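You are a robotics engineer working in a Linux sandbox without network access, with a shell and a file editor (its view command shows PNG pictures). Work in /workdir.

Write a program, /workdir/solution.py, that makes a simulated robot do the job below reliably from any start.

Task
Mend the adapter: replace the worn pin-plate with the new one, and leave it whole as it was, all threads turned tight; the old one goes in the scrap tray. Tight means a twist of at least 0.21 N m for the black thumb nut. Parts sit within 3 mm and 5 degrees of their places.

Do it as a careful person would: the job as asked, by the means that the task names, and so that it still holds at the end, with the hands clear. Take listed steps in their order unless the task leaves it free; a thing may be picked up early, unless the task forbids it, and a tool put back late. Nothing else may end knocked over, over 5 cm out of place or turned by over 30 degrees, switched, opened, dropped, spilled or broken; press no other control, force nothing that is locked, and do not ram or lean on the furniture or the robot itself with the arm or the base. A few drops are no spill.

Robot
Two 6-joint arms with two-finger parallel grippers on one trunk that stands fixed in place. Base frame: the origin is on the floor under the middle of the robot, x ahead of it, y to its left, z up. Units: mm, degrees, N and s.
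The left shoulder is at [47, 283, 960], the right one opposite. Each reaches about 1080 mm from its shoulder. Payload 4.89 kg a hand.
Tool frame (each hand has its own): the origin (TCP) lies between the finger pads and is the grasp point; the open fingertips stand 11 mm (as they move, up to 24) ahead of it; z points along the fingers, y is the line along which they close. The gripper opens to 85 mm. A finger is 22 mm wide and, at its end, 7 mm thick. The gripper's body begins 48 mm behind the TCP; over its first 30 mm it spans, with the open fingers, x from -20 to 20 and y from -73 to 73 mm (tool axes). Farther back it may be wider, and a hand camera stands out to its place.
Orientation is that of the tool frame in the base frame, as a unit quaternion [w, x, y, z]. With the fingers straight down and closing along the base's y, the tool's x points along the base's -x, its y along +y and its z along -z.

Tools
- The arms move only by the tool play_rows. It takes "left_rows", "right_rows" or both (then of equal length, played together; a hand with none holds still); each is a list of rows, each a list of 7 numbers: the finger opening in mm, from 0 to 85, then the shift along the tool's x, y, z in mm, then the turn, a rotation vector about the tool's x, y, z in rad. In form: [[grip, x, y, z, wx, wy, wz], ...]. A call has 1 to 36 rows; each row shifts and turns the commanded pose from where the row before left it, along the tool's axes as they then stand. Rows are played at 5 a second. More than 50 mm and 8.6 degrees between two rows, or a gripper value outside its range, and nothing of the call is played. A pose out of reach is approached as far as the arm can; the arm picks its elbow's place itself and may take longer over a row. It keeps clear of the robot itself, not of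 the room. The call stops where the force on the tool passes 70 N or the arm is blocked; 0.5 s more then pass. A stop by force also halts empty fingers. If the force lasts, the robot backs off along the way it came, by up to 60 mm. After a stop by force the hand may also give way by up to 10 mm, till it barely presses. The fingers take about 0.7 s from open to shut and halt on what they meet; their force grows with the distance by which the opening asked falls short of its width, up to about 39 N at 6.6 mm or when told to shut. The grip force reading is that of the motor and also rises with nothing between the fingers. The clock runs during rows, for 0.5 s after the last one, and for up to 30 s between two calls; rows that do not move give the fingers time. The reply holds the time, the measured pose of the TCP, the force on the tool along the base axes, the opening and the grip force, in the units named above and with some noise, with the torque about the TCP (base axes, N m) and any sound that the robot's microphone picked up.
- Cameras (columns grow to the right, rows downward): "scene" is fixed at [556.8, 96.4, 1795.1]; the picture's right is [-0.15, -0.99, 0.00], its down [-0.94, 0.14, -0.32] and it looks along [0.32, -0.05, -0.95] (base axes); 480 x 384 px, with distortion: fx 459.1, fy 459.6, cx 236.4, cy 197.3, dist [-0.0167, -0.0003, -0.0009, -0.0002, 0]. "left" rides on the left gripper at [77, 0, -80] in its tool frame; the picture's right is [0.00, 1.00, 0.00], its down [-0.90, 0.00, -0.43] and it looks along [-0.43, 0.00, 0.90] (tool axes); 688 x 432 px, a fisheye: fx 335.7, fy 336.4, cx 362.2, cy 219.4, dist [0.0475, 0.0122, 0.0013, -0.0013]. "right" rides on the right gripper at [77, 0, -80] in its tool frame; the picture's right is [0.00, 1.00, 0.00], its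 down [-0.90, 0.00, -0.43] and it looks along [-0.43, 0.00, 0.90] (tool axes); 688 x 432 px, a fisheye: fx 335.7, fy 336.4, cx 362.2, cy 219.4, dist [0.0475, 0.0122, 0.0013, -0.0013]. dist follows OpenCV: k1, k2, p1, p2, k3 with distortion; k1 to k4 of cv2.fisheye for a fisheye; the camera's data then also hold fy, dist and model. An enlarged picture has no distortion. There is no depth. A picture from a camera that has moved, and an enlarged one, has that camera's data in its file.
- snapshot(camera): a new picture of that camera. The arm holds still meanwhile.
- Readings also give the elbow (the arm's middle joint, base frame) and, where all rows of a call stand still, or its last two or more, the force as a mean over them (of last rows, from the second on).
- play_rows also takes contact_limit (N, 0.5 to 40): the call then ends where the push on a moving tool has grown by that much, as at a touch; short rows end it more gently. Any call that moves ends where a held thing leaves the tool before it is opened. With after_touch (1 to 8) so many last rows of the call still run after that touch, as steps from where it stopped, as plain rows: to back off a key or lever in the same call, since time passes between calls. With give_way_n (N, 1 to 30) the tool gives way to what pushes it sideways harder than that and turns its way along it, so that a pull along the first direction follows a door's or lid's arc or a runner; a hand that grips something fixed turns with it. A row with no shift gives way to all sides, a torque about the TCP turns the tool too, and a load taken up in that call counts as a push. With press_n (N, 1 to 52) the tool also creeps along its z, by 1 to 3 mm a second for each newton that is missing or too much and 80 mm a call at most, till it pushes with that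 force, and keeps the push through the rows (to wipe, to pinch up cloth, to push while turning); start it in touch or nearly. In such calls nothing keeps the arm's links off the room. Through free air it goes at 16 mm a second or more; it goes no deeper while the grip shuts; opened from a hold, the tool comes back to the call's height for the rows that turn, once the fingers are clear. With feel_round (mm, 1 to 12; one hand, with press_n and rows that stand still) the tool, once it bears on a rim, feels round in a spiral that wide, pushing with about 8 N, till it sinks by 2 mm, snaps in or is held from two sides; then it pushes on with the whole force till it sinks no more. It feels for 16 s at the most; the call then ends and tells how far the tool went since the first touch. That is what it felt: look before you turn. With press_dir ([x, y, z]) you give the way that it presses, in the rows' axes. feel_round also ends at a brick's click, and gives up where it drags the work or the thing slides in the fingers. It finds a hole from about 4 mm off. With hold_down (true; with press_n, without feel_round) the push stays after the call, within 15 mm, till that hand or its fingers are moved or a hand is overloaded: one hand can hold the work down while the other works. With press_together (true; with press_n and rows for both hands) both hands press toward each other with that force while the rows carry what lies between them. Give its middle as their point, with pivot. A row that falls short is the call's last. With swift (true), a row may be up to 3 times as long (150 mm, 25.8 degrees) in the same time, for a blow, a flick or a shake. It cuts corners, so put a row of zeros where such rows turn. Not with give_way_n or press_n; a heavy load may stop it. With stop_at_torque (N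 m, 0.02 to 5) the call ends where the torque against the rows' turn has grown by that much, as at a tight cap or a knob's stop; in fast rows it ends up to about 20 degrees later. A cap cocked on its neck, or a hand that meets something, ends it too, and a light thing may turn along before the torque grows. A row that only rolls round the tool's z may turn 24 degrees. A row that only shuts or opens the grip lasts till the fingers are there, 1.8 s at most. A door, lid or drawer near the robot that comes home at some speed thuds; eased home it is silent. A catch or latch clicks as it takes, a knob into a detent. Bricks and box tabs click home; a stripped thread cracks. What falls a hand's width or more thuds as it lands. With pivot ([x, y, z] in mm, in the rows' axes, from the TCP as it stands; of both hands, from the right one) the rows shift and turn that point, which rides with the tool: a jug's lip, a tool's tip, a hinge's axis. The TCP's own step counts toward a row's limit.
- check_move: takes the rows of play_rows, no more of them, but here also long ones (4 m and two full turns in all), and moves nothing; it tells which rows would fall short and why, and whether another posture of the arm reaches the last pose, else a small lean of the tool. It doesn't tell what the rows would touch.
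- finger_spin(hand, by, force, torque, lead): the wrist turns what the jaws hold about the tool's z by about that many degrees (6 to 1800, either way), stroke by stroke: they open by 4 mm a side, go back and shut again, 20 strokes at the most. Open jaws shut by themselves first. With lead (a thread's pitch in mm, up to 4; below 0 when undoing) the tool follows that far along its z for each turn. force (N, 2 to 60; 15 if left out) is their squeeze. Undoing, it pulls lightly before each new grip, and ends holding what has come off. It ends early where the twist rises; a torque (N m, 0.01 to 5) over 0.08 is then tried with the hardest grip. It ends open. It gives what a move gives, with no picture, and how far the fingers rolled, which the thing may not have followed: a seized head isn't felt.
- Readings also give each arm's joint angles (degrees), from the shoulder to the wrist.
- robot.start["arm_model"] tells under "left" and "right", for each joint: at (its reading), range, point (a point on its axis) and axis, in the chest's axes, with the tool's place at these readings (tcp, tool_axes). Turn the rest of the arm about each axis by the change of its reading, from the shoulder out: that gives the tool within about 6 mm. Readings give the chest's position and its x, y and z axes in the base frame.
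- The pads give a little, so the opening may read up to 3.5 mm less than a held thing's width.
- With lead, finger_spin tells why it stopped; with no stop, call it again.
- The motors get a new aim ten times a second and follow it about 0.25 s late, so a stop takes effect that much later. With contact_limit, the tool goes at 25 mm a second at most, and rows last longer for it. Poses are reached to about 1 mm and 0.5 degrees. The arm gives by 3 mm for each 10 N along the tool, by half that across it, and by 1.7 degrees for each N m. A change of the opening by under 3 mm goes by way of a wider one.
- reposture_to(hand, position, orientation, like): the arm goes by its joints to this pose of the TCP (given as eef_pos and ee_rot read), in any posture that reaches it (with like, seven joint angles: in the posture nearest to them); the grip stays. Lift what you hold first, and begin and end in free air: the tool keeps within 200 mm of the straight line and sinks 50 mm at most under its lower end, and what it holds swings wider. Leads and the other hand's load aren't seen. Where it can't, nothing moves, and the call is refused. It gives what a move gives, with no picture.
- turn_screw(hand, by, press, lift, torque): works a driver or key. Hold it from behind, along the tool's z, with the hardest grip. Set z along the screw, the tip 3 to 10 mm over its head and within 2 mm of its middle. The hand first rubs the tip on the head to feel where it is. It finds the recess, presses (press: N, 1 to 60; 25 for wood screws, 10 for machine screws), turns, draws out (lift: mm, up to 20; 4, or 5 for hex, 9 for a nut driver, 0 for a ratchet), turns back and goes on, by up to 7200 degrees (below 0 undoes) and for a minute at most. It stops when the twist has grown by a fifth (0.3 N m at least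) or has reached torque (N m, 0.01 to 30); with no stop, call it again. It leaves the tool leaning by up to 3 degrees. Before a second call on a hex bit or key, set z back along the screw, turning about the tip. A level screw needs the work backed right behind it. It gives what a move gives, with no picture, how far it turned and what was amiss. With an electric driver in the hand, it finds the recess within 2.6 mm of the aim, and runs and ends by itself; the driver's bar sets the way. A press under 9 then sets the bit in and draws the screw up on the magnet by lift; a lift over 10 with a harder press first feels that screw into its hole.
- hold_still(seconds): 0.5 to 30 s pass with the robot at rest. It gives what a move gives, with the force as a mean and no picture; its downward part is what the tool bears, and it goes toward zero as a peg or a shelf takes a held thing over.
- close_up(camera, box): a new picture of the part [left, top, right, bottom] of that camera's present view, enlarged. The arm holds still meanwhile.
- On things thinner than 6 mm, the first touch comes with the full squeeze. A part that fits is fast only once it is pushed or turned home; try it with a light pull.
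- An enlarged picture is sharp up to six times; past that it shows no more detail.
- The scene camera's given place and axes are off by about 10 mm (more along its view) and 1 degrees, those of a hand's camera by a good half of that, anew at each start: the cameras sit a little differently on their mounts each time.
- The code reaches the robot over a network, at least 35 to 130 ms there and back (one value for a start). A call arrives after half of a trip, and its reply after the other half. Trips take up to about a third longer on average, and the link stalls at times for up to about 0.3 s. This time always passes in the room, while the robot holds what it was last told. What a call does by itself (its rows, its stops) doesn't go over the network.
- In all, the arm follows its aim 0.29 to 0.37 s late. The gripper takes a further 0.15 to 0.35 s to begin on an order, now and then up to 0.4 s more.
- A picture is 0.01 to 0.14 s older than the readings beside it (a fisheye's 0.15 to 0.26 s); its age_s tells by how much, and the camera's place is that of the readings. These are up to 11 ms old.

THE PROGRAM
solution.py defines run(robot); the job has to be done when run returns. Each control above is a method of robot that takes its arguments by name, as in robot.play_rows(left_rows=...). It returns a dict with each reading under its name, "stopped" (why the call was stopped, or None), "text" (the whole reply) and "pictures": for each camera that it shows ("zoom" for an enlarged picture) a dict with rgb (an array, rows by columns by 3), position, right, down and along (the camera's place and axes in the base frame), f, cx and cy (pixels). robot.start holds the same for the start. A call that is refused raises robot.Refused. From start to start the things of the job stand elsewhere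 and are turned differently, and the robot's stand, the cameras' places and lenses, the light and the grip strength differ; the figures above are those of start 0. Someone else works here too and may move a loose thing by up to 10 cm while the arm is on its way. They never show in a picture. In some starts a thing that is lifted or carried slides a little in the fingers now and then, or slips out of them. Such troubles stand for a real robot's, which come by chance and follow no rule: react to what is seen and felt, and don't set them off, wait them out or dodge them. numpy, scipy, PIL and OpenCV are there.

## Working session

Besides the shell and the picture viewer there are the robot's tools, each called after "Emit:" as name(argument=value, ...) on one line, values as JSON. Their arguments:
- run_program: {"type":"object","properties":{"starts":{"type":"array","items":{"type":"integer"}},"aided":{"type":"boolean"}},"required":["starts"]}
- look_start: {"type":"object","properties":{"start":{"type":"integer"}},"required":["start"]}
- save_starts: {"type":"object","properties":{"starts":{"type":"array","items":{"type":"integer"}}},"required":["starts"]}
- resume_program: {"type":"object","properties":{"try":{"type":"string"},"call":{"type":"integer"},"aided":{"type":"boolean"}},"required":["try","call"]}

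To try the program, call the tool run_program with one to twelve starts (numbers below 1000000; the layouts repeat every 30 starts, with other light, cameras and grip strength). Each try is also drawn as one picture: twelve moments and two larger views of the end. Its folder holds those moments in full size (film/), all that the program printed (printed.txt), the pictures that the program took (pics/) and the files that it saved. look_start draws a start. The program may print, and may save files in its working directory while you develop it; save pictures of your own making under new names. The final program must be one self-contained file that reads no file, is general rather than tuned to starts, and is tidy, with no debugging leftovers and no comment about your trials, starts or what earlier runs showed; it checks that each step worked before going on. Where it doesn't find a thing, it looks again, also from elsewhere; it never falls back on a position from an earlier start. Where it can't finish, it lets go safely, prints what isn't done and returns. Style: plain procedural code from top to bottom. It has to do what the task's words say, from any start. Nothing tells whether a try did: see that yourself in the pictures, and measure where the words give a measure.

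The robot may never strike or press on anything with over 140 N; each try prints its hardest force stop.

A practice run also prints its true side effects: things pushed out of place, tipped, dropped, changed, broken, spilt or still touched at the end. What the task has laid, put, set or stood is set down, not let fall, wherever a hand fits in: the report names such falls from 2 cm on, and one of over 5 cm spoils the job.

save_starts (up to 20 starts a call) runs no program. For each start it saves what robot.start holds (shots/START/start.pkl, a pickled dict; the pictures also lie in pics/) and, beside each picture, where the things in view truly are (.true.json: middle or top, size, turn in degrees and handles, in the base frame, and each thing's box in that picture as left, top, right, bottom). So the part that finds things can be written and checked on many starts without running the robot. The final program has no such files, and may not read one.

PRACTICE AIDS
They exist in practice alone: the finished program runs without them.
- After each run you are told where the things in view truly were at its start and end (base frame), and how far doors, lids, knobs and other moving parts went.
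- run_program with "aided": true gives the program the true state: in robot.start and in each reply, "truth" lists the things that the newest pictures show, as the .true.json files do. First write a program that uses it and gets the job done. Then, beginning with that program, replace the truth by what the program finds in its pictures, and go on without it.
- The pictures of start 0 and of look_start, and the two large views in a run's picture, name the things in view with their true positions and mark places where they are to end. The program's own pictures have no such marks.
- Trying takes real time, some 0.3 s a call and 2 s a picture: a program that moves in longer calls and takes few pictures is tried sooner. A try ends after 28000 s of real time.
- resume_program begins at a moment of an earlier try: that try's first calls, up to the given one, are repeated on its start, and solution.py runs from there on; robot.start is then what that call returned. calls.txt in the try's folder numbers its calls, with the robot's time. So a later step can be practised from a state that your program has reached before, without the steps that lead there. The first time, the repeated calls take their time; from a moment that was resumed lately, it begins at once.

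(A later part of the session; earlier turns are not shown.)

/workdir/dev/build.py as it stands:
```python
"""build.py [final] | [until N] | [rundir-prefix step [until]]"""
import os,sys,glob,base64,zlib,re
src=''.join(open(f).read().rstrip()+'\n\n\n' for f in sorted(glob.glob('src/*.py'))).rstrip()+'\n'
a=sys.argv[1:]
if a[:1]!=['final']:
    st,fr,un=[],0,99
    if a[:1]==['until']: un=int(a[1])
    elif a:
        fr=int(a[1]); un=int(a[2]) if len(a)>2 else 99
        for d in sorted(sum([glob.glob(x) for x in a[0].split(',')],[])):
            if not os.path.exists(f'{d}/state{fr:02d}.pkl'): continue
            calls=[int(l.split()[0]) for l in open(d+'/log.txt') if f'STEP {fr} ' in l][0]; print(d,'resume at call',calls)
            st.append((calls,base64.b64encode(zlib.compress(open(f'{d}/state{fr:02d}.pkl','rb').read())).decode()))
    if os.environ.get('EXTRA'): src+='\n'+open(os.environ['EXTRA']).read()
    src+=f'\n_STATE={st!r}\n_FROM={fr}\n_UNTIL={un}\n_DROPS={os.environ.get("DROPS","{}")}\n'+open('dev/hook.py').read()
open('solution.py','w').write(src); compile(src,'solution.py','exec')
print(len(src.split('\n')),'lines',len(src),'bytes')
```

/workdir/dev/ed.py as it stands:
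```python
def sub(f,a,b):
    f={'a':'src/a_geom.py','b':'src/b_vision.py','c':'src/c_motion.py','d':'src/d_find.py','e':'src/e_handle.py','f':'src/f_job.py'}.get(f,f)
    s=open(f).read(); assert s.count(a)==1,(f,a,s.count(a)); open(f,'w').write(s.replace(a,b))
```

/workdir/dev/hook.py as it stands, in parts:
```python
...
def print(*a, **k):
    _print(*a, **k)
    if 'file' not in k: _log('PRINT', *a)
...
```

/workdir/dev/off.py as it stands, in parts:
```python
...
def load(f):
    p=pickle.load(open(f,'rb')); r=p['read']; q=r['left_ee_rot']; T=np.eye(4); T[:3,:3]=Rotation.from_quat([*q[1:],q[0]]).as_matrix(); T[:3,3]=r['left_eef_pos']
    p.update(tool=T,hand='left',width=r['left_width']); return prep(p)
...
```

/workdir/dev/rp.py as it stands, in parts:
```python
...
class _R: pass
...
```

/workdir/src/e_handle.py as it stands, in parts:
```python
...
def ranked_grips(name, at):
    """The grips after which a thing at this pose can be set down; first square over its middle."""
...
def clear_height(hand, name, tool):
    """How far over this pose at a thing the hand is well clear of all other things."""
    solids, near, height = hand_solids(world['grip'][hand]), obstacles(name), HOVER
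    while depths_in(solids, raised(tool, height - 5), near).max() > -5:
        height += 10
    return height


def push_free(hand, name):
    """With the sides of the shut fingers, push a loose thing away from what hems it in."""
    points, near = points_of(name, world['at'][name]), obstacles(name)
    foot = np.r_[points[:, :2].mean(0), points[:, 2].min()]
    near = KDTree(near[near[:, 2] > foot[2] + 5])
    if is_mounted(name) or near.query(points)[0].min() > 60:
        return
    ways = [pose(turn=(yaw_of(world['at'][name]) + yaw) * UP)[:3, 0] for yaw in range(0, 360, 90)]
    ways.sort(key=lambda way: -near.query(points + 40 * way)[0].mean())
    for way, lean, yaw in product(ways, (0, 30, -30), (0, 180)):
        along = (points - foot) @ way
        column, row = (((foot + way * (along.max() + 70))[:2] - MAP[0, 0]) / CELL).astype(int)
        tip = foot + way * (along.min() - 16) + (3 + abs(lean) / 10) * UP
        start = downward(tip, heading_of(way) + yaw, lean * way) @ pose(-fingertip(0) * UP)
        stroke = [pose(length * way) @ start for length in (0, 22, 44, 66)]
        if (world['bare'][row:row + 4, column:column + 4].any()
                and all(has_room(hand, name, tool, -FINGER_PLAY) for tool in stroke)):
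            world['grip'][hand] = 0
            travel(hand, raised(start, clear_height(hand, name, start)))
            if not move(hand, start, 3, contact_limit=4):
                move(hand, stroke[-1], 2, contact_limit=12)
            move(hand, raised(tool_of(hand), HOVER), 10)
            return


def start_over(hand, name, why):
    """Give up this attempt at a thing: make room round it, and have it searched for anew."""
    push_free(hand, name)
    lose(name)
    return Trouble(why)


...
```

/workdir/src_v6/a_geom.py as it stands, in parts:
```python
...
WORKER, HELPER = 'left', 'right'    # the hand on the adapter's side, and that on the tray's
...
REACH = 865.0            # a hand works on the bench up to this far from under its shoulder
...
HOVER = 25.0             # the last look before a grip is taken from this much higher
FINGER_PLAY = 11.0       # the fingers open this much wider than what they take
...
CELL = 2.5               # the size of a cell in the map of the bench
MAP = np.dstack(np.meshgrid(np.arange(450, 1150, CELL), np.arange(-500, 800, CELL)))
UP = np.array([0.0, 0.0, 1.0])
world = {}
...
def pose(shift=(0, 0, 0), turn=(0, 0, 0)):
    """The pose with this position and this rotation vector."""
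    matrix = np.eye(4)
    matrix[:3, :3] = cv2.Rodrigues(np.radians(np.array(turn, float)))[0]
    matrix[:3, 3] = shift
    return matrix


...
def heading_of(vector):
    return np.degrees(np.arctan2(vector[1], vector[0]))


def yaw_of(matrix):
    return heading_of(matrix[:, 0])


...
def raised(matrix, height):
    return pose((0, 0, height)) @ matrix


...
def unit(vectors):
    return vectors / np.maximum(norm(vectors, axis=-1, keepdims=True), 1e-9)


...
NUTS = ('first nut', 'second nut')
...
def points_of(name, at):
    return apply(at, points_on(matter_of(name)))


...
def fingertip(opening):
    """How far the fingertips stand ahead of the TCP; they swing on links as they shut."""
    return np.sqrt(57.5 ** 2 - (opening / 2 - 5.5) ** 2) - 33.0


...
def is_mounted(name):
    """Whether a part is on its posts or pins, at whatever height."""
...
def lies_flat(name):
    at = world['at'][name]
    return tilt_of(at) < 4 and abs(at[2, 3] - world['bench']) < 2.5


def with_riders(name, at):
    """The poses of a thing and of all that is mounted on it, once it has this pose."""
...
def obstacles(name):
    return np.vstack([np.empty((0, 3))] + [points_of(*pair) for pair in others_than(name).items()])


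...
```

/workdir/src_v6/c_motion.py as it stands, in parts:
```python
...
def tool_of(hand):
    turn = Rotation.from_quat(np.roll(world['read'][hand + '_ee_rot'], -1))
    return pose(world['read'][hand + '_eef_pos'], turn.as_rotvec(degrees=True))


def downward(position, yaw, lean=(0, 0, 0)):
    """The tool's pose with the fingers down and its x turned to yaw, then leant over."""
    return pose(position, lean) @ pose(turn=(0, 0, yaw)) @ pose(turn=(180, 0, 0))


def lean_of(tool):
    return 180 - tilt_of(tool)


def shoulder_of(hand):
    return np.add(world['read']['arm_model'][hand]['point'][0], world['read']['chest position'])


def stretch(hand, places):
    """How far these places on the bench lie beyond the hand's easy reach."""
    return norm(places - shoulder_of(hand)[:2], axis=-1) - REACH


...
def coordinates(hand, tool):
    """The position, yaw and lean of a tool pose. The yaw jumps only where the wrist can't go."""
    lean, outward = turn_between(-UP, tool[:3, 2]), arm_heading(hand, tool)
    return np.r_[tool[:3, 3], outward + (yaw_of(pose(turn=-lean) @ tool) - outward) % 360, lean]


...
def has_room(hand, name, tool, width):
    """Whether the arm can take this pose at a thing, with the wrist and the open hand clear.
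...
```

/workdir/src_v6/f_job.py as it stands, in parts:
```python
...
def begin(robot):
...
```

```bash
cd /workdir && cat dev/u6.py; cat dev/rp.py; cat dev/lp.py; cat dev/hook.py; cat dev/ed.py; ls shots | tr '\n' ' '; ls runs/032_start63; cat runs/032_start63/printed.txt
```

```text
exec(open('dev/off.py').read())
rng=np.random.default_rng(int(sys.argv[1]))
S={int(f.split('start')[1].split('/')[0]):f for f in sorted(glob.glob('runs/*/state02.pkl'))}
for k,f in sorted(S.items()):
    world.update(pickle.load(open(f,'rb')))
    if world['bare'].shape!=MAP.shape[:2]: print(k,'old'); continue
    out=[];t=time.time()
    for name in NUTS+('bridge','guide plate','worn pin-plate','board'):
        at=world['at'][name]; held,w=next(g for g in ranked_grips(name,at) if has_room('left',name,at@g[0],g[1]))
        world['held']['left']=name; world['width']['left']=w
        hold_of=lambda hand:held
        r=parking_place('left',('left',))
        if r is None: out.append('NONE'); break
        world['at'].update(with_riders(name,pose((*MAP[r[0]],world['bench']))@r[1]))
        out.append('%4.0f,%4.0f m%d y%4.0f'%(*(MAP[r[0]]-world['at']['base'][:2,3]),r[2],yaw_of(r[1])))
        if name=='second nut' and sys.argv[1]!='0': world['at'][name]=pose((*rng.uniform(-50,50,2),0))@world['at'][name]
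    print('%2d'%k,world['at']['base'][:2,3].round(),' | '.join(out),is_passed_on('worn pin-plate'),'%.0fs'%(time.time()-t),flush=True)
"""offline access to the pictures of a run without hook"""
exec(open('dev/off.py').read())
import json,glob
class _R: pass
def open_run(d):
    global RUN,GIVEN
    RUN=d; r=_R(); r.start=pickle.load(open('shots/%s/start.pkl'%d.split('start')[1],'rb')); begin(r); GIVEN=world['mount']['left'].copy()
def pic(n,width=85):
    f=glob.glob('%s/pics/%03d_*.json'%(RUN,n))[0]; j=json.load(open(f)); j['rgb']=np.ascontiguousarray(cv2.imread(f[:-4]+'png')[...,::-1])
    C=np.eye(4); C[:3]=np.transpose([j[k] for k in ('right','down','along','position')]); T=C@inv(GIVEN); T=pose(T[:3,3],turn_of(T))
    world['read']['left_eef_pos']=T[:3,3]; world['read']['left_ee_rot']=np.roll(Rotation.from_matrix(T[:3,:3]).as_quat(),1); world['read']['left_width']=width
    return j
def view(n,width=85): return view_from('left',pic(n,width))
def feed(ns,width=85):
    """make travel and the picture calls take these pictures in turn"""
    global travel,call
    q=list(ns)
    def travel(hand,end):
        if q: pic(q[0],width)
    def call(control,**k):
        if control=='check_move': return {'text':''}
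        p=pic(q.pop(0),width); return {'pictures':{'left':p,'zoom':p}}
def shw(T): return np.r_[T[:3, 3], turn_of(T @ pose(turn=(0, 0, -yaw_of(T))))[:2], yaw_of(T)].round(1)
exec(open('dev/rp.py').read())
import os
open_run(sys.argv[1]); lo=int(sys.argv[2]); hi=int(sys.argv[3]) if len(sys.argv)>3 else 9999
for f in sorted(glob.glob(RUN+'/pics/*.png')):
    n=int(os.path.basename(f).split('_')[0])
    if lo<=n<=hi: pic(n); T=tool_of('left'); print(os.path.basename(f)[:-4],T[:3,3].round(0),round(yaw_of(T)),round(lean_of(T)),end='; ')


# ======== development hook
import pickle as _pk, time as _tm, base64 as _b64, zlib as _zl, sys as _sys
np.set_printoptions(suppress=True, precision=2, linewidth=200)
_G = dict(n=0, pic=0, step=0, t0=_tm.time(), truth={}, log=[], depth=0)
def _log(*a):
    with open('log.txt', 'a') as f: print('%4d %6.1f' % (_G['n'], world.get('read', {}).get('time', 0)), *a, file=f)
def _show(T): return np.r_[T[:3, 3], turn_of(T @ pose(turn=(0, 0, -yaw_of(T))))[:2], yaw_of(T)].round(2)
_print = print
def print(*a, **k):
    _print(*a, **k)
    if 'file' not in k: _log('PRINT', *a)
_call = call
def _maybe_drop(k):
    h = 'right' if 'right_rows' in k else 'left'
    if not _DROPS or h not in world['held']: return
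    if 'plan' not in _G:
        _G['rng'] = np.random.default_rng(int(world['mount']['left'][:3, 3].sum() * 1e5) % 100003)
        _G['plan'] = set(_G['rng'].choice(_DROPS['steps'], _DROPS['n'], replace=False).tolist()); _log('DROPPLAN', _G['plan'])
    if _G['step'] in _G['plan']:
        _G['plan'].discard(_G['step']); rows = k[h + '_rows']; i = _DROPS.get('row', _G['rng'].integers(max(1, len(rows) - 2)))
        k[h + '_rows'] = rows[:i] + [[min(85, world['width'][h] + 14)] + r[1:] for r in rows[i:i + 3]]; _log('DROP row', i, 'of', len(rows))
def call(control, **k):
    if _tm.time() - _G['t0'] > 4200 or world['read'].get('time', 0) > 2600: _log('GUARD'); raise SystemExit
    if control == 'play_rows' and _sys._getframe(2).f_code.co_name == 'travel': _maybe_drop(k)
    r = _call(control, **k); _G['n'] += 1
    for t in r.get('truth', []):
        if 'centre' in t: _G['truth'].setdefault(t['name'], [])
    if 'truth' in r: _G['last'] = r['truth']
    if control in ('play_rows', 'hold_still'):
        h = 'right' if 'right_rows' in k else 'left'
        extra = [l for l in r['text'].split('\n') if not l.startswith(('left', 'right', 'chest', 'time'))]
        _log('  ', _sys._getframe(2).f_code.co_name, _sys._getframe(3).f_code.co_name, h[0], len(k.get(h + '_rows', [])), r[h + '_eef_pos'], coordinates(h, tool_of(h))[3:6].round(1), 'q', r[h + '_joint angles'][6], 'F', r[h + '_ft_force'], 'Mz', r[h + '_moment'][2], 'w', r[h + '_width'], *[e[:400] for e in extra])
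    if control == 'check_move' and 'fall short' in r['text']: _log('   check:', r['text'][:100])
    return r
def _overlay(view, guess, tag):
    im = cv2.convertScaleAbs(view['rgb'][..., ::-1].copy(), alpha=1.2)
    if guess:
        for v, P, n, e, f in match_edges([view], list(guess), {**world['at'], **guess}, 2):
            for (x, y), ok in zip(project(v, P), f): cv2.circle(im, (int(x * 16), int(y * 16)), 20, (0, 255, 0) if ok else (255, 0, 255), -1, cv2.LINE_AA, 4)
    cv2.putText(im, tag, (5, 25), 0, 0.7, (0, 255, 255), 2)
    return im
_TN = {'base': 'adapter base', 'worn pin-plate': 'worn pin-plate', 'new pin-plate': 'pin-plate', 'guide plate': 'white guide plate', 'board': 'green reference board', 'bridge': 'red hold-down bridge', 'first nut': 'black thumb nut', 'second nut': 'black thumb nut', 'scrap tray': 'scrap tray'}
_best = best_fit
def best_fit(views, guesses, freedom, *a, **k):
    view = views[0]; guesses = list(guesses); q, fit_ = _best(views, guesses, freedom, *a, **k); _G['pic'] += 1
    who = _sys._getframe(1).f_code.co_name; name = next(iter(fit_), '-'); tag = '%03d %s %s %.2f' % (_G['pic'], who, name, q)
    tr = [(t['centre'], t['yaw'], t['tilt']) for t in _G.get('last', []) if t['name'] == _TN.get(name) and 'centre' in t]
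    _log('FIT', tag, len(guesses), _show(fit_[name]) if fit_ else '', 'd', _show(inv(guesses[0][name]) @ fit_[name]) if fit_ else '', *tr)
    cv2.imwrite('f%03d.jpg' % _G['pic'], _overlay(view, fit_, tag))
    v = {k: x for k, x in view.items() if k not in ('smooth', 'fingers', 'rgb')}; v['png'] = cv2.imencode('.png', view['rgb'])[1]; v['width'] = world['read'][view['hand'] + '_width']
    _pk.dump(dict(view=v, guesses=guesses, freedom=freedom, world=_state(False), truth=_G.get('last')), open('f%03d.pkl' % _G['pic'], 'wb'))
    return q, fit_
def _pack(view):
    v = {k: x for k, x in view.items() if k not in ('smooth', 'fingers', 'rgb')}; v['png'] = cv2.imencode('.png', view['rgb'])[1]; v['width'] = world['read'][view['hand'] + '_width']; return v
_recognise = recognise
def recognise(views, name, place):
    _G['pic'] += 1; t0 = _tm.time()
    _pk.dump(dict(views=[_pack(v) for v in views], name=name, place=place, world=_state(False), truth=_G.get('last')), open('x%03d.pkl' % _G['pic'], 'wb'))
    at = _recognise(views, name, place); ok = at is not None
    g = {name: at} if ok else {}
    tr = [(t['centre'], t['yaw'], t['tilt']) for t in _G.get('last', []) if t['name'] == _TN.get(name) and 'centre' in t]
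    _log('EXAMINE %03d' % _G['pic'], name, place, ok, *((apply(at, middle_of(name)), 'yaw %.0f tilt %.0f e %.2f' % (yaw_of(at), tilt_of(at), edge_evidence(views, name, at).mean())) if ok else ()), *tr, '%.0fs' % (_tm.time() - t0))
    cv2.imwrite('x%03d.jpg' % _G['pic'], np.hstack([_overlay(v, g, name) for v in views[:2]]))
    return at
def _state(full=True):
    s = {k: v for k, v in world.items() if k not in ('robot', 'read', 'lens') and (full or k != 'bare')}
    if full:
        s['lens'] = {h: dict(p, rgb=np.zeros_like(p['rgb'])) for h, p in world['lens'].items()}
        s['read'] = {k: v for k, v in world['read'].items() if k != 'pictures'}
    return s
def _step(f):
    def g(*a, **k):
        if _G['depth']: return f(*a, **k)
        _G['step'] += 1
        if _G['step'] < _FROM: return
        if _G['step'] > _UNTIL: raise SystemExit
        _log('STEP', _G['step'], f.__name__, *[x for x in a if isinstance(x, str)], 'wall %.0f' % (_tm.time() - _G['t0']))
        _pk.dump(_state(), open('state%02d.pkl' % _G['step'], 'wb'))
        _G['depth'] += 1
        try: return f(*a, **k)
        finally: _G['depth'] -= 1
    return g
for _n in ('survey', 'bring', 'inspect', 'clear_away'):
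    if _n in globals(): globals()[_n] = _step(globals()[_n])
_begin = begin
def begin(robot):
    if not _STATE: return _begin(robot)
    _G['n'], s = min(((n, _pk.loads(_zl.decompress(_b64.b64decode(s)))) for n, s in _STATE), key=lambda p: norm(np.subtract(p[1]['read']['left_eef_pos'], robot.start['left_eef_pos'])) + norm(np.subtract(p[1]['read']['right_eef_pos'], robot.start['right_eef_pos'])))
    world.update(s, robot=robot); world['read'].update(robot.start)
_run = run
def run(robot):
    try: _run(robot)
    except SystemExit: pass
    _log('END wall %.0f' % (_tm.time() - _G['t0']))
def sub(f,a,b):
    f={'a':'src/a_geom.py','b':'src/b_vision.py','c':'src/c_motion.py','d':'src/d_find.py','e':'src/e_handle.py','f':'src/f_job.py'}.get(f,f)
    s=open(f).read(); assert s.count(a)==1,(f,a,s.count(a)); open(f,'w').write(s.replace(a,b))
0 1 10 11 12 13 14 15 16 17 18 19 2 20 21 22 23 24 25 26 27 28 29 3 33 34 39 4 42 45 46 47 48 5 6 7 8 9 calls.txt
film
film.png
pics
printed.txt
solution.py
Trying again: the fingers cannot get at the bridge.
Trying again: the fingers cannot get at the bridge.
Trying again: the fingers cannot get at the bridge.
Trying again: the fingers cannot get at the bridge.
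Trying again: the fingers cannot get at the bridge.
Trying again: the fingers cannot get at the bridge.
Trying again: the fingers cannot get at the bridge.
Trying again: the fingers cannot get at the bridge.
Trying again: the fingers cannot get at the bridge.
Trying again: the fingers cannot get at the bridge.
Trying again: the fingers cannot get at the bridge.
Trying again: the fingers cannot get at the bridge.
Trying again: the fingers cannot get at the bridge.
Trying again: the fingers cannot get at the bridge.
Stopped: the bridge could not be put in place. Not done: fit the bridge; fit the second nut; fit the first nut; pass the worn pin-plate to the other hand; check the adapter; put the worn pin-plate in the scrap tray
```

Emit:
save_starts(starts=[63])

```text
shots/63: start.pkl, pics/000_scene.true.json, pics/000_right.true.json, pics/000_left.true.json
```

```bash
cd /workdir && cat dev/off.py; cat > dev/w1.py <<'E'
exec(open('dev/rp.py').read())
for k in range(30):
    r=_R(); r.start=pickle.load(open('shots/%d/start.pkl'%k,'rb')); begin(r)
    T=json.load(open('shots/%d/pics/000_scene.true.json'%k))
    T=T if isinstance(T,list) else T.get('things',T)
    d={t['name']:t for t in T}
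    if k==0: print(list(d)); print(d['pin-plate'])
    out=[]
    for n,h in (('adapter base','left'),('pin-plate','left'),('scrap tray','right')):
        if n in d:
            c=np.array(d[n]['centre']); out.append('%s %s st %4.0f'%(n[:7],c.round(),stretch(h,c[:2])))
    c=np.array(d['pin-plate']['centre'])
    world['bench']=c[2]-6; world['at']['base']=pose((800,-2000,world['bench']))
    sh=shoulder_of('left')
    lim=[]
    for lean in (0,15,30,45):
      for R in range(800,1200,5):
        u=unit(np.r_[c[:2]-sh[:2],0]); tool=downward(np.r_[sh[:2],world['bench']+25]+R*u,heading_of(u)+180,-lean*np.cross(UP,u))
        if not has_room('left','new pin-plate',tool,20): break
      lim.append(R-REACH)
    print(k,*out,sh.round(),lim)
E
python dev/w1.py
```

```text
import pickle,sys,time,glob
for f in sorted(glob.glob('src/*.py')): exec(compile(open(f).read(),f,'exec'))
sys.path.insert(0,'dev'); from mont import mont
np.set_printoptions(suppress=True,precision=2,linewidth=200)
M0=np.eye(4); M0[:3,:3]=Rotation.from_euler('ZXY',[90,-25.46,0],degrees=True).as_matrix(); M0[:3,3]=[77,0,-80]
world.update(mount={'left':M0.copy(),'right':M0.copy()},at={},held={},bench=740.)
RUNS=sorted(glob.glob('runs/0*/data.pkl'))
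def prep(p):
    p.update(fingers=finger_solids(p['width']),smooth=cv2.GaussianBlur(p['rgb'].astype(np.float32)/120,(0,0),0.9)); return p
def data(f):
    D,TR=pickle.load(open(f,'rb')); return {k:prep(v) for k,v in D.items()},TR
def load(f):
    p=pickle.load(open(f,'rb')); r=p['read']; q=r['left_ee_rot']; T=np.eye(4); T[:3,:3]=Rotation.from_quat([*q[1:],q[0]]).as_matrix(); T[:3,3]=r['left_eef_pos']
    p.update(tool=T,hand='left',width=r['left_width']); return prep(p)
def bgr(v): return v['rgb'][...,::-1].copy()
def draw(view,guess):
    im=cv2.convertScaleAbs(bgr(view),alpha=1.2)
    for v,P,n,e,f in match_edges([view],list(guess),{**world['at'],**guess},2):
        for (x,y),ok in zip(project(v,P),f): cv2.circle(im,(int(x*16),int(y*16)),24,(0,255,0) if ok else (255,0,255),-1,cv2.LINE_AA,4)
    return im
def show(T): return np.r_[T[:3,3],turn_of(T@pose(turn=(0,0,-yaw_of(T))))[:2],yaw_of(T)]
def loadfit(f):
    d=pickle.load(open(f,'rb')); v=d['view']; v['rgb']=cv2.imdecode(v['png'],1); prep(v); world.update(d['world']); return v,d
def fits(pattern,runs='runs/011*'):
    import re
    for r in sorted(glob.glob(runs)):
        step=0;seen=set()
        for l in open(r+'/log.txt'):
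            if 'STEP' in l: step=int(l.split()[3])
            if 'FIT' in l and re.search(pattern,l) and step not in seen:
                seen.add(step); yield f"{r}/f{l.split()[3]}.pkl",step
def resid(v,name,reach=6):
    sc=world['at']; P,n=contour(v,name,sc); px=project(v,P); off,ok=nearest_edges(v,px,n,reach)
    d=(P-camera_of(v)[:3,3])@camera_of(v)[:3,2]; L=apply(inv(sc[name]),P)
    nw=(n@camera_of(v)[:3,:2].T)@sc[name][:3,:3]
    return L[ok],(off*d/v['f'])[ok],nw[ok]
['pin-plate', 'white guide plate', 'green reference board', 'red hold-down bridge', 'black thumb nut', 'worn pin-plate', 'scrap tray']
{'name': 'pin-plate', 'centre': [900.0, 374.0, 751.0], 'size': [140.0, 50.0, 22.0], 'yaw': 75.0, 'tilt': 0, 'foot_top_z': [740.0, 762.0], 'box': [60, 203, 124, 231]}Traceback (most recent call last):
  File "/workdir/dev/w1.py", line 11, in <module>
    c=np.array(d[n]['centre']); out.append('%s %s st %4.0f'%(n[:7],c.round(),stretch(h,c[:2])))
               ~~~~^^^^^^^^^^
KeyError: 'centre'
```

```bash
cd /workdir && sed -i "s/for n,h in ((.*/for n,h in (('worn pin-plate','left'),('pin-plate','left')):/" dev/w1.py && python dev/w1.py
```

```text
['pin-plate', 'white guide plate', 'green reference board', 'red hold-down bridge', 'black thumb nut', 'worn pin-plate', 'scrap tray']
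{'name': 'pin-plate', 'centre': [900.0, 374.0, 751.0], 'size': [140.0, 50.0, 22.0], 'yaw': 75.0, 'tilt': 0, 'foot_top_z': [740.0, 762.0], 'box': [60, 203, 124, 231]}
0 worn pi [885. 105. 801.] st   18 pin-pla [900. 374. 751.] st  -24 [ 60. 420. 960.] [50.0, -65.0, -65.0, -65.0]
1 worn pi [885. 105. 801.] st   18 pin-pla [934. 302. 751.] st   17 [ 60. 420. 960.] [50.0, -65.0, -65.0, -65.0]
2 worn pi [835.  55. 801.] st   -8 pin-pla [821. 242. 751.] st  -83 [ 60. 420. 960.] [50.0, -65.0, -65.0, -65.0]
3 worn pi [835. 155. 801.] st  -46 pin-pla [805. 507. 751.] st -115 [ 60. 420. 960.] [50.0, -65.0, -65.0, -65.0]
4 worn pi [835. 105. 801.] st  -28 pin-pla [718. 218. 751.] st -177 [ 60. 420. 960.] [50.0, -65.0, -65.0, -65.0]
5 worn pi [835. 105. 801.] st  -28 pin-pla [800. 265. 751.] st -109 [ 60. 420. 960.] [50.0, -65.0, -65.0, -65.0]
6 worn pi [835.  55. 801.] st   -8 pin-pla [825. 383. 751.] st  -99 [ 60. 420. 960.] [50.0, -65.0, -65.0, -65.0]
7 worn pi [835. 105. 801.] st  -28 pin-pla [883. 294. 751.] st  -32 [ 60. 420. 960.] [50.0, -65.0, -65.0, -65.0]
8 worn pi [835. 105. 801.] st  -28 pin-pla [795. 421. 751.] st -130 [ 60. 420. 960.] [50.0, -65.0, -65.0, -65.0]
9 worn pi [885. 155. 801.] st    2 pin-pla [852. 474. 751.] st  -71 [ 60. 420. 960.] [50.0, -65.0, -65.0, -65.0]
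10 worn pi [835. 205. 801.] st  -61 pin-pla [733. 504. 751.] st -187 [ 60. 420. 960.] [50.0, -65.0, -65.0, -65.0]
11 worn pi [835. 105. 801.] st  -28 pin-pla [775. 268. 751.] st -134 [ 60. 420. 960.] [50.0, -65.0, -65.0, -65.0]
12 worn pi [835. 105. 801.] st  -29 pin-pla [773. 341. 751.] st -148 [ 60. 420. 960.] [50.0, -65.0, -65.0, -65.0]
13 worn pi [835. 155. 801.] st  -46 pin-pla [882. 492. 751.] st  -40 [ 60. 420. 960.] [50.0, -65.0, -65.0, -65.0]
14 worn pi [835. 205. 801.] st  -61 pin-pla [862. 519. 751.] st  -57 [ 60. 420. 960.] [50.0, -65.0, -65.0, -65.0]
15 worn pi [835. 105. 801.] st  -28 pin-pla [866. 326. 751.] st  -53 [ 60. 420. 960.] [50.0, -65.0, -65.0, -65.0]
16 worn pi [885. 105. 801.] st   18 pin-pla [780. 167. 751.] st -102 [ 60. 420. 960.] [50.0, -65.0, -65.0, -65.0]
17 worn pi [835. 155. 801.] st  -46 pin-pla [803. 296. 751.] st -112 [ 60. 420. 960.] [50.0, -65.0, -65.0, -65.0]
18 worn pi [885. 105. 801.] st   18 pin-pla [971. 299. 751.] st   54 [ 60. 420. 960.] [50.0, -65.0, -65.0, -65.0]
19 worn pi [885. 155. 801.] st    2 pin-pla [847. 318. 751.] st  -71 [ 60. 420. 960.] [50.0, -65.0, -65.0, -65.0]
20 worn pi [885. 105. 801.] st   18 pin-pla [961. 332. 751.] st   40 [ 60. 420. 960.] [50.0, -65.0, -65.0, -65.0]
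21 worn pi [885. 105. 801.] st   18 pin-pla [815. 344. 751.] st -106 [ 60. 420. 960.] [50.0, -65.0, -65.0, -65.0]
22 worn pi [885. 105. 801.] st   18 pin-pla [871. 456. 751.] st  -53 [ 60. 420. 960.] [50.0, -65.0, -65.0, -65.0]
23 worn pi [885. 105. 801.] st   18 pin-pla [926. 373. 751.] st    2 [ 60. 420. 960.] [50.0, -65.0, -65.0, -65.0]
24 worn pi [885. 105. 801.] st   18 pin-pla [802. 416. 751.] st -123 [ 60. 420. 960.] [50.0, -65.0, -65.0, -65.0]
25 worn pi [835.  55. 801.] st   -9 pin-pla [901. 251. 751.] st   -7 [ 60. 420. 960.] [50.0, -65.0, -65.0, -65.0]
26 worn pi [885. 105. 801.] st   18 pin-pla [853. 435. 751.] st  -72 [ 60. 420. 960.] [50.0, -65.0, -65.0, -65.0]
27 worn pi [835. 205. 801.] st  -61 pin-pla [884. 381. 751.] st  -40 [ 60. 420. 960.] [50.0, -65.0, -65.0, -65.0]
28 worn pi [885. 105. 801.] st   18 pin-pla [894. 365. 751.] st  -29 [ 60. 420. 960.] [50.0, -65.0, -65.0, -65.0]
29 worn pi [835. 105. 801.] st  -28 pin-pla [750. 322. 751.] st -168 [ 60. 420. 960.] [50.0, -65.0, -65.0, -65.0]
```

```bash
cd /workdir && sed -e "s/out.append('%4.0f,%4.0f m%d y%4.0f'%(\*(MAP\[r\[0\]\]-world\['at'\]\['base'\]\[:2,3\]),r\[2\],yaw_of(r\[1\])))/out.append('%4.0f,%4.0f m%d s%4.0f'%(*(MAP[r[0]]-world['at']['base'][:2,3]),r[2],stretch('left',MAP[r[0]])))/" dev/u6.py > dev/w2.py && time python dev/w2.py 0
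```

```text
 0 [885. 105.]  -30, 213 m50 s -63 |   38, 260 m50 s  -1 |  -37, 348 m50 s -77 | -135,  -7 m50 s-103 | -150,-197 m50 s -17 | -122, 338 m50 s-162 True 3s
 1 [885. 105.]  -47, 165 m50 s -73 |  -80, 240 m50 s-116 | -125, 112 m50 s-136 |  -37, 375 m50 s -75 | -150,-150 m50 s -45 | -167, 265 m50 s-206 True 3s
 2 [835.  55.] -105, 180 m50 s-170 | -102, 260 m50 s-184 |   83, 275 m50 s  -3 | -137,  45 m50 s-152 | -150,-150 m50 s -55 |  -30, 345 m50 s-120 True 2s
 3 [835. 155.] -120, 180 m50 s-204 |   60, 187 m50 s -26 | -117, 315 m50 s-206 |   73, 322 m50 s -15 | -150,-230 m50 s -68 |  -30, 365 m50 s-113 True 3s
 4 [835. 105.]  -15, 200 m50 s -96 |  -95, 207 m50 s-176 |   62, 210 m50 s -21 |  -30, 335 m50 s-120 | -150,-150 m50 s -86 | -130, 305 m50 s-220 True 3s
 5 [835. 105.]   25, 237 m50 s -61 | -120, 117 m50 s-181 | -157, 250 m50 s-244 |  -57, 347 m50 s-147 | -150,-150 m50 s -86 |   43, 337 m50 s -47 True 3s
 6 [835.  55.]  -30, 180 m50 s -97 |   50, 180 m50 s -20 | -115, 177 m50 s-179 | -135, -13 m50 s-122 | -150,-203 m50 s -21 | -155, 330 m50 s-244 True 3s
 7 [835. 105.]  -48, 188 m50 s-126 |  -30, 268 m50 s-118 | -125, 180 m50 s-201 | -115, 370 m50 s-203 | -150,-150 m50 s -86 |   37, 350 m50 s -52 True 2s
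 8 [835. 105.]  -30, 180 m50 s-108 |   50, 180 m50 s -29 | -115, 180 m50 s-191 | -135, -10 m50 s-147 | -150,-200 m50 s -55 |   77, 280 m50 s -12 True 2s
 9 [885. 155.]  -30, 180 m50 s -65 | -110, 180 m50 s-145 | -125,  45 m50 s-131 | -138,-145 m50 s -64 | -175, 290 m42 s-214 | -165,-292 m42 s  -1 False 3s
10 [835. 205.] -120, 180 m50 s-209 |   60, 180 m50 s -29 | -117, 315 m50 s-200 |   73, 315 m50 s -12 | -150,-230 m50 s -98 |  -30, 365 m50 s-105 True 2s
11 [835. 105.]   35, 170 m50 s -42 |   40, 250 m50 s -47 | -152, 205 m50 s-233 |  -42, 357 m50 s-131 | -150,-150 m50 s -86 | -162,  45 m50 s-196 True 2s
12 [835. 105.]   35, 155 m50 s -40 |  -97, 140 m50 s-165 |   78, 282 m50 s -12 | -137,   7 m50 s-157 | -150,-183 m50 s -66 |  -52, 350 m50 s-142 True 2s
13 [835. 155.]  -30, 180 m50 s-115 |   50, 180 m50 s -36 | -108, 190 m50 s-193 |  -88, 380 m50 s-168 | -150,-150 m50 s-115 | -130,  35 m50 s-180 True 2s
14 [835. 205.]  -30, 180 m50 s-119 | -110, 180 m50 s-199 |  -65, 310 m50 s-149 | -135,  45 m50 s-203 | -150,-150 m50 s-141 | -150, 277 m50 s-237 True 2s
15 [835. 105.]  -73, 192 m50 s-152 |  -53, 270 m50 s-141 | -150, 180 m50 s-225 | -135, -10 m50 s-147 | -150,-200 m50 s -55 | -133, 335 m50 s-222 True 3s
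16 [885. 105.]  -30, 180 m50 s -59 |  -47, 257 m50 s -85 | -125, 252 m50 s-162 |   38, 357 m50 s  -1 | -150,-150 m50 s -45 |  -62, 397 m50 s -98 True 2s
17 [835. 155.]  -43, 233 m50 s-132 |   37, 245 m50 s -52 | -120, 273 m50 s-210 |  -30, 368 m50 s-113 | -150,-150 m50 s-115 | -135,  20 m50 s-180 True 2s
18 [885. 105.]  -30, 180 m50 s -59 |  -47, 257 m50 s -85 | -120, 162 m50 s-144 | -135, 352 m50 s-174 | -150,-150 m50 s -45 |   15, 345 m50 s -25 True 2s
19 [885. 155.]  -28, 255 m50 s -67 | -108, 262 m50 s-147 | -173, 152 m50 s-203 |  -30, 390 m50 s -60 | -150,-150 m50 s -73 | -130, 362 m50 s-163 True 2s
20 [885. 105.]  -50, 170 m50 s -77 |  -57, 250 m50 s -95 | -127, 150 m50 s-148 |   15, 367 m50 s -23 | -150,-150 m50 s -45 | -142, 305 m50 s-182 True 2s
21 [885. 105.] -105, 138 m50 s-123 |   37, 265 m50 s  -1 | -120,   3 m50 s -94 |  -10, 398 m50 s -46 | -163,-185 m50 s -35 | -110, 393 m50 s-146 True 2s
22 [885. 105.]  -30, 180 m50 s -59 | -110, 180 m50 s-137 | -120,  45 m50 s-110 | -140, 315 m50 s-180 | -150,-150 m50 s -45 | -182, 175 m35 s-207 True 3s
23 [885. 105.]  -30, 180 m50 s -59 | -110, 180 m50 s-137 |  -75, 312 m50 s-115 | -135,  45 m50 s-124 | -150,-150 m50 s -45 | -160, 275 m50 s-199 True 2s
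24 [885. 105.]  -30, 180 m50 s -59 | -110, 180 m50 s-137 | -120,  45 m50 s-110 | -135,-145 m50 s -36 | -190,  17 m25 s-164 | -168, 400 m42 s-202 True 5s
26 [885. 105.]  -30, 180 m50 s -59 | -110, 180 m50 s-137 | -122,  45 m50 s-112 | -137,-145 m50 s -38 | -175, 290 m42 s-214 |   33, 202 m25 s  -0 False 4s
27 [835. 205.]  -87, 180 m50 s-177 |  -52, 258 m50 s-141 | -165, 180 m50 s-254 |   40, 328 m50 s -42 | -150,-150 m50 s-141 |  -60, 358 m50 s-136 True 3s
28 [885. 105.]  -80, 153 m50 s-102 | -120, 225 m50 s-154 | -158,  95 m50 s-162 |  -98, 360 m50 s-136 | -150,-150 m50 s -45 | -183, 290 m35 s-222 True 3s
29 [835. 105.]   45, 157 m50 s -30 | -112, 127 m50 s-176 |   55, 292 m50 s -35 |  -35, 362 m50 s-123 | -150,-150 m50 s -86 | -130,  27 m50 s-159 True 3s
46 [885. 105.]  -30, 180 m50 s -59 |  -13, 258 m50 s -51 | -108, 253 m50 s-145 |  -18, 393 m50 s -54 | -150,-150 m50 s -45 | -168, 398 m50 s-202 True 3s
47 [835. 155.]  -42, 233 m50 s-132 |   38, 245 m50 s -52 | -122, 270 m50 s-213 |  -30, 368 m50 s-113 | -150,-150 m50 s-115 | -130,  18 m50 s-174 True 2s
48 [885. 105.]  -30, 180 m50 s -59 |  -47, 257 m50 s -85 | -120, 162 m50 s-144 | -135, 352 m50 s-174 | -150,-150 m50 s -45 |   15, 345 m50 s -24 True 3s
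54 [885. 105.]  -30, 180 m50 s -59 | -110, 180 m50 s-137 | -120,  45 m50 s-110 | -135,-145 m50 s -36 | -190,  17 m25 s-164 | -168, 400 m42 s-202 True 5s
55 [835.  55.]  -37, 178 m50 s-104 |  -60, 255 m50 s-142 | -120, 140 m50 s-172 | -152, 330 m50 s-242 | -150,-150 m50 s -55 |   -7, 348 m50 s -97 True 3s
56 [885. 105.]  -30, 180 m50 s -59 | -110, 180 m50 s-138 | -120,  45 m50 s-110 | -135,-145 m50 s -36 | -175, 290 m42 s-215 |   33, 200 m25 s  -0 False 4s
57 [835. 205.]  -88, 180 m50 s-177 |  -55, 257 m50 s-144 | -165, 180 m50 s-254 |   37, 327 m50 s -45 | -150,-150 m50 s-141 |  -63, 357 m50 s-138 True 2s
58 [885. 105.]  -80, 152 m50 s-103 | -120, 227 m50 s-155 | -157,  97 m50 s-163 |  -97, 362 m50 s-136 | -150,-150 m50 s -45 | -182, 292 m35 s-222 True 3s
59 [835. 105.]   45, 160 m50 s -30 | -112, 127 m50 s-177 |   55, 295 m50 s -35 |  -35, 362 m50 s-123 | -150,-150 m50 s -86 | -130,  27 m50 s-159 True 2s
60 [885. 105.]  -65, 155 m50 s -89 |  -90, 232 m50 s-126 | -143, 110 m50 s-153 |  -83, 367 m50 s-121 | -150,-150 m50 s -46 | -173, 257 m42 s-210 True 3s
61 [885. 105.]  -50, 170 m50 s -77 |  -80, 245 m50 s-117 | -128, 120 m50 s-141 |  -35, 378 m50 s -73 | -150,-150 m50 s -45 | -168, 273 m50 s-206 True 2s
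62 [835.  55.] -105, 180 m50 s-170 | -103, 260 m50 s-184 |   82, 275 m50 s  -3 | -135,  45 m50 s-150 | -150,-150 m50 s -55 |  -30, 345 m50 s-120 True 3s
real	1m53.521s
user	1m51.723s
sys	0m0.672s
```

```bash
cd /workdir && sed -n 222,260p runs/032_start63/calls.txt | cut -c1-160; python dev/lp.py runs/032_start63 40 75
```

```text
222 479.1 s close_up
223 479.2 s close_up
224 480.6 s play_rows
225 482.0 s play_rows
226 485.8 s play_rows
227 494.6 s play_rows
228 494.6 s close_up
229 496.4 s play_rows
230 498.2 s play_rows
231 498.2 s close_up
232 498.6 s check_move
233 503.2 s play_rows
234 503.3 s close_up
235 505.5 s play_rows
236 505.5 s snapshot
237 507.0 s check_move
238 512.1 s play_rows
239 512.2 s snapshot
240 512.8 s check_move
241 515.8 s play_rows
242 515.8 s snapshot
243 516.4 s check_move
244 519.5 s play_rows
245 519.6 s snapshot
246 520.2 s check_move
247 523.3 s play_rows
248 523.4 s snapshot
249 540.6 s check_move
250 543.6 s play_rows
251 543.6 s snapshot
252 544.2 s check_move
253 547.0 s play_rows
254 547.0 s snapshot
255 547.5 s check_move
256 550.7 s play_rows
257 550.8 s snapshot
258 551.3 s check_move
259 554.4 s play_rows
260 554.5 s snapshot
```

```bash
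cd /workdir && cat > /tmp/e1.py <<'E'
exec(open('dev/ed.py').read())
s=open('src/e_handle.py').read()
old=s[s.index('def push_free'):s.index('def start_over')]
new='''def strokes_on(points, way):
    """Lines of poses on which the shut fingers push these points that way.

    The hand is upright, leans aside, or leans over the points to draw them in from afar.
    """
    foot = np.r_[points[:, :2].mean(0), points[:, 2].min()]
    for (aside, over), yaw in product(((0, 0), (30, 0), (-30, 0), (0, 15), (0, 25), (0, 35)),
                                      (0, 180)):
        behind = (points - foot) @ (way - np.tan(np.radians(over)) * UP)
        tip = foot + way * (behind.min() - 16) + (3 + (abs(aside) + over) / 10) * UP
        lean = aside * way + over * np.cross(UP, way)
        start = downward(tip, heading_of(way) + yaw, lean) @ pose(-fingertip(0) * UP)
        yield [pose(length * way) @ start for length in (0, 22, 44, 66)]


def push_free(hand, name):
    """Push a loose thing that is hemmed in or far off into the open and into easy reach."""
    points, near = points_of(name, world['at'][name]), obstacles(name)
    middle, near = points[:, :2].mean(0), KDTree(near[near[:, 2] > points[:, 2].min() + 5])
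    if is_mounted(name) or near.query(points)[0].min() > 60 and stretch(hand, middle) < 30:
        return
    ways = [pose(turn=(yaw_of(world['at'][name]) + yaw) * UP)[:3, 0] for yaw in range(0, 360, 90)]
    ways = [way for way in ways
            if stretch(hand, middle + 50 * way[:2]) < max(stretch(hand, middle) - 20, 30)]
    ways.sort(key=lambda way: -near.query(points + 40 * way)[0].mean())
    for way in ways:
        ahead = ((points[:, :2] - middle) @ way[:2]).max() + 70
        column, row = ((middle + ahead * way[:2] - MAP[0, 0]) / CELL).astype(int)
        for stroke in strokes_on(points, way):
            if (world['bare'][row:row + 4, column:column + 4].any()
                    and all(has_room(hand, name, tool, -FINGER_PLAY) for tool in stroke)):
                world['grip'][hand] = 0
                travel(hand, raised(stroke[0], clear_height(hand, name, stroke[0])))
                if not move(hand, stroke[0], 3, contact_limit=4):
                    move(hand, stroke[-1], 2, contact_limit=12)
                move(hand, raised(tool_of(hand), HOVER), 10)
                return


'''
sub('e',old,new)
E
python /tmp/e1.py && cat > dev/w3.py <<'E'
exec(open('dev/off.py').read())
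f=sorted(glob.glob('runs/031*/state02.pkl'))[1]
done=[]
def travel(hand,end): done.append(end)
def move(hand,end,*a,**k): done.append(end)
for name in ('first nut','bridge','guide plate','new pin-plate'):
  for st in (40,60,80,100,120,150):
    out=[]
    for yaw in (0,20,45,70,80,90,100):
        world.update(pickle.load(open(f,'rb'))); world['bare'][:]=True
        if name!='new pin-plate': del world['at']['new pin-plate']
        at=pose((60+REACH+st,420,world['bench']),yaw*UP); world['at'].update(with_riders(name,at))
        g=next((g for g in ranked_grips(name,at) if has_room('left',name,at@g[0],g[1])),None)
        if g is not None: out.append('G%2.0f        '%lean_of(at@g[0])); continue
        done.clear(); push_free('left',name)
        if not done: out.append('none       '); continue
        out.append('P%2.0f y%3.0f %3.0f'%(lean_of(done[1]),coordinates('left',done[1])[3]%360,(done[2]-done[1])[0,3]))
    print('%-14s'%name,'%3d'%st,' | '.join(out),flush=True)
E
time python dev/w3.py
```

```text
first nut       40 G 0         | G 0         | G 0         | G 0         | G 0         | G 0         | G 0        
first nut       60 G15         | G15         | G15         | G15         | G15         | G15         | G15        
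first nut       80 G15         | G15         | G15         | G15         | G15         | G15         | G15        
first nut      100 G15         | G15         | G15         | G15         | G15         | G15         | G15        
first nut      120 G15         | G15         | G30         | G15         | G15         | G15         | G15        
first nut      150 G30         | G30         | G30         | G30         | G30         | G30         | G30        
bridge          40 G 0         | G 0         | G 0         | G 0         | G 0         | G 0         | G 0        
bridge          60 G 0         | G 0         | G 0         | G15         | P15 y170 -65 | P15 y180 -66 | P15 y190 -65
bridge          80 G15         | G15         | G15         | G15         | P25 y170 -65 | P25 y180 -66 | P25 y190 -65
bridge         100 G15         | G15         | G15         | P25 y160 -62 | P25 y170 -65 | P25 y180 -66 | P25 y190 -65
bridge         120 G15         | G15         | G15         | none        | none        | none        | none       
bridge         150 G15         | G15         | G30         | none        | none        | none        | none       
guide plate     40 G 0         | G 0         | G 0         | G 0         | G 0         | G 0         | G 0        
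guide plate     60 G 0         | G 0         | G 0         | G 0         | G15         | P15 y180 -66 | P15 y190 -65
guide plate     80 G 0         | G 0         | G 0         | G15         | P25 y170 -65 | P25 y180 -66 | P25 y190 -65
guide plate    100 G 0         | G 0         | G15         | P25 y160 -62 | P25 y170 -65 | P25 y180 -66 | P25 y190 -65
guide plate    120 G15         | G15         | G15         | none        | none        | none        | none       
guide plate    150 G15         | G15         | G30         | none        | none        | none        | none       
new pin-plate   40 G 0         | G 0         | G 0         | G 0         | G 0         | G 0         | G 0        
new pin-plate   60 G 0         | G 0         | G 0         | G 0         | G15         | P15 y180 -66 | P15 y190 -65
new pin-plate   80 G 0         | G 0         | G 0         | G15         | P25 y170 -65 | P25 y180 -66 | P25 y190 -65
new pin-plate  100 G 0         | G 0         | G15         | P25 y160 -62 | P25 y170 -65 | P25 y180 -66 | P25 y190 -65
new pin-plate  120 G15         | G15         | G15         | none        | none        | none        | none       
new pin-plate  150 G15         | G15         | G30         | none        | none        | none        | none       
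real	0m42.124s
user	0m41.824s
sys	0m0.130s
```

```bash
cd /workdir && cat dev/extra2.py; grep STEP runs/031_start47/log.txt; cat dev/lg.sh; cat dev/summ.py | head -40
```

```text
_survey0 = survey
def survey():
    _survey0()
    n = 'new pin-plate'; h = WORKER
    b = world['at']['base']
    ways = [pose(b[:3, 3] + (-57.5 - 25 - 35, -40 * (b[1, 3] < 180), 0), (0, 0, y)) for y in (90, -90)]
    ok = []
    def put0(hand, name):
        place = min(ways, key=lambda w: abs(yaw_of(w @ hold_of(h)) % 360 - 100))
        travel(h, raised(place, 40) @ hold_of(h)); measure_held(h); set_down(h, place); ok.append(1)
    bring(h, n, put0, lambda name: bool(ok)); place = ways[0]
    world['grip'][h] = 0
    start = downward(place[:3, 3] + (-25 - 16, 0, fingertip(0) + 3), 180)
    travel(h, raised(start, HOVER)); move(h, start, 3, contact_limit=4); move(h, pose((8 + 31, 0, 0)) @ start, 2, contact_limit=12)
    move(h, raised(tool_of(h), 80)); lose(n)
    done = []
    def put(hand, name): park(hand, name); done.append(1)
    bring(h, n, put, lambda name: bool(done))
_pp = parking_place
def parking_place(hand, hands):
    if world['held'][hand] == 'worn pin-plate' and len(hands) == 1:
        bare = world['bare']; world['bare'] = bare & (MAP[..., 1] > world['at']['base'][1, 3] + 100)
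        try: r = _pp(hand, hands)
        finally: world['bare'] = bare
        if r: return r
    return _pp(hand, hands)
_park = park
def park(hand, name, hands=()):
    _park(hand, name, hands)
    if name == 'worn pin-plate' and is_seated('board') and lies_flat('guide plate'):
        take(hand, 'board'); _park(hand, 'board')

_bring0 = bring
def bring(*a):
    global range
    import builtins
    range = lambda *x: builtins.range(8) if x == (14,) else builtins.range(*x)
    _bring0(*a)
   0    0.0 STEP 1 survey wall 0
  19   37.0 STEP 2 bring left first nut wall 77
  77  167.7 STEP 3 bring left second nut wall 280
 133  292.4 STEP 4 bring left bridge wall 512
 150  325.9 STEP 5 bring left guide plate wall 570
 166  360.4 STEP 6 bring left worn pin-plate wall 660
 185  397.1 STEP 7 bring left new pin-plate wall 713
 203  439.0 STEP 8 bring left guide plate wall 777
 225  486.5 STEP 9 bring left board wall 889
 225  486.5 STEP 10 bring left bridge wall 889
 248  532.1 STEP 11 bring left second nut wall 970
 316  668.1 STEP 12 bring left first nut wall 1238
 377  807.5 STEP 13 bring left worn pin-plate wall 1500
 377  807.5 STEP 14 inspect wall 1500
 380  815.1 STEP 15 clear_away wall 1508
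#!/bin/bash
# lg.sh run step [grep]
awk "/STEP $2 /{p=1;print;next} /STEP/{p=0} p" runs/$1/log.txt | sed 's/  */ /g; s/stopped in row \([0-9]*\) ([a-z]* hand): the force on.*/TOUCH\1/; s/stopped in row \([0-9]*\) ([a-z]* hand): the torque.*/TORQUE\1/; s/ move / /; s/,//g' | grep -E "${3:-.}" | cut -c1-${4:-170}
import json,pickle,glob
for s in range(30):
    try: d=pickle.load(open(f'shots/{s}/start.pkl','rb'))
    except: continue
    th={}
    for c in ['left','right','scene']:
        for t in json.load(open(f'shots/{s}/pics/000_{c}.true.json'))['things']:
            th[(t['name'],tuple(t.get('centre',t.get('top'))))]=t
    print('==',s,'L',d['left_eef_pos'],'R',d['right_eef_pos'],'chest',d['chest position'],'cam',d['pictures']['scene']['position'],d['pictures']['scene']['along'],d['pictures']['scene']['f'],d['pictures']['left']['f'],d['pictures']['left']['rgb'].shape)
    for t in th.values():
        print('   ',t['name'],t.get('centre',t.get('top')),t['size'],t['yaw'],t.get('foot_top_z'))
```

```bash
cd /workdir && python - <<'E'
import pickle
d=pickle.load(open('shots/63/start.pkl','rb')); p=d['pictures']['left']['position']
open('dev/extra3.py','w').write('''
_bg=best_grip; _did=set(); _so=strokes_on
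def best_grip(hand,name):
    global strokes_on, REACH
    if norm(np.subtract(world['lens']['left']['position'],%r))>0.01 and hand==WORKER and lies_flat(name) and name not in _did and name not in NUTS:
        _did.add(name)
        strokes_on=lambda p,w:list(_so(p,w))[8:]
        r=REACH; REACH+=stretch(hand,world['at'][name][:2,3])-90
        try: t=start_over(hand,name,'test')
        finally: REACH=r; strokes_on=_so
        raise t
    return _bg(hand,name)
'''%list(map(float,p)))
E
EXTRA=dev/extra3.py python dev/build.py until 10
```

```text
1712 lines 76797 bytes
```

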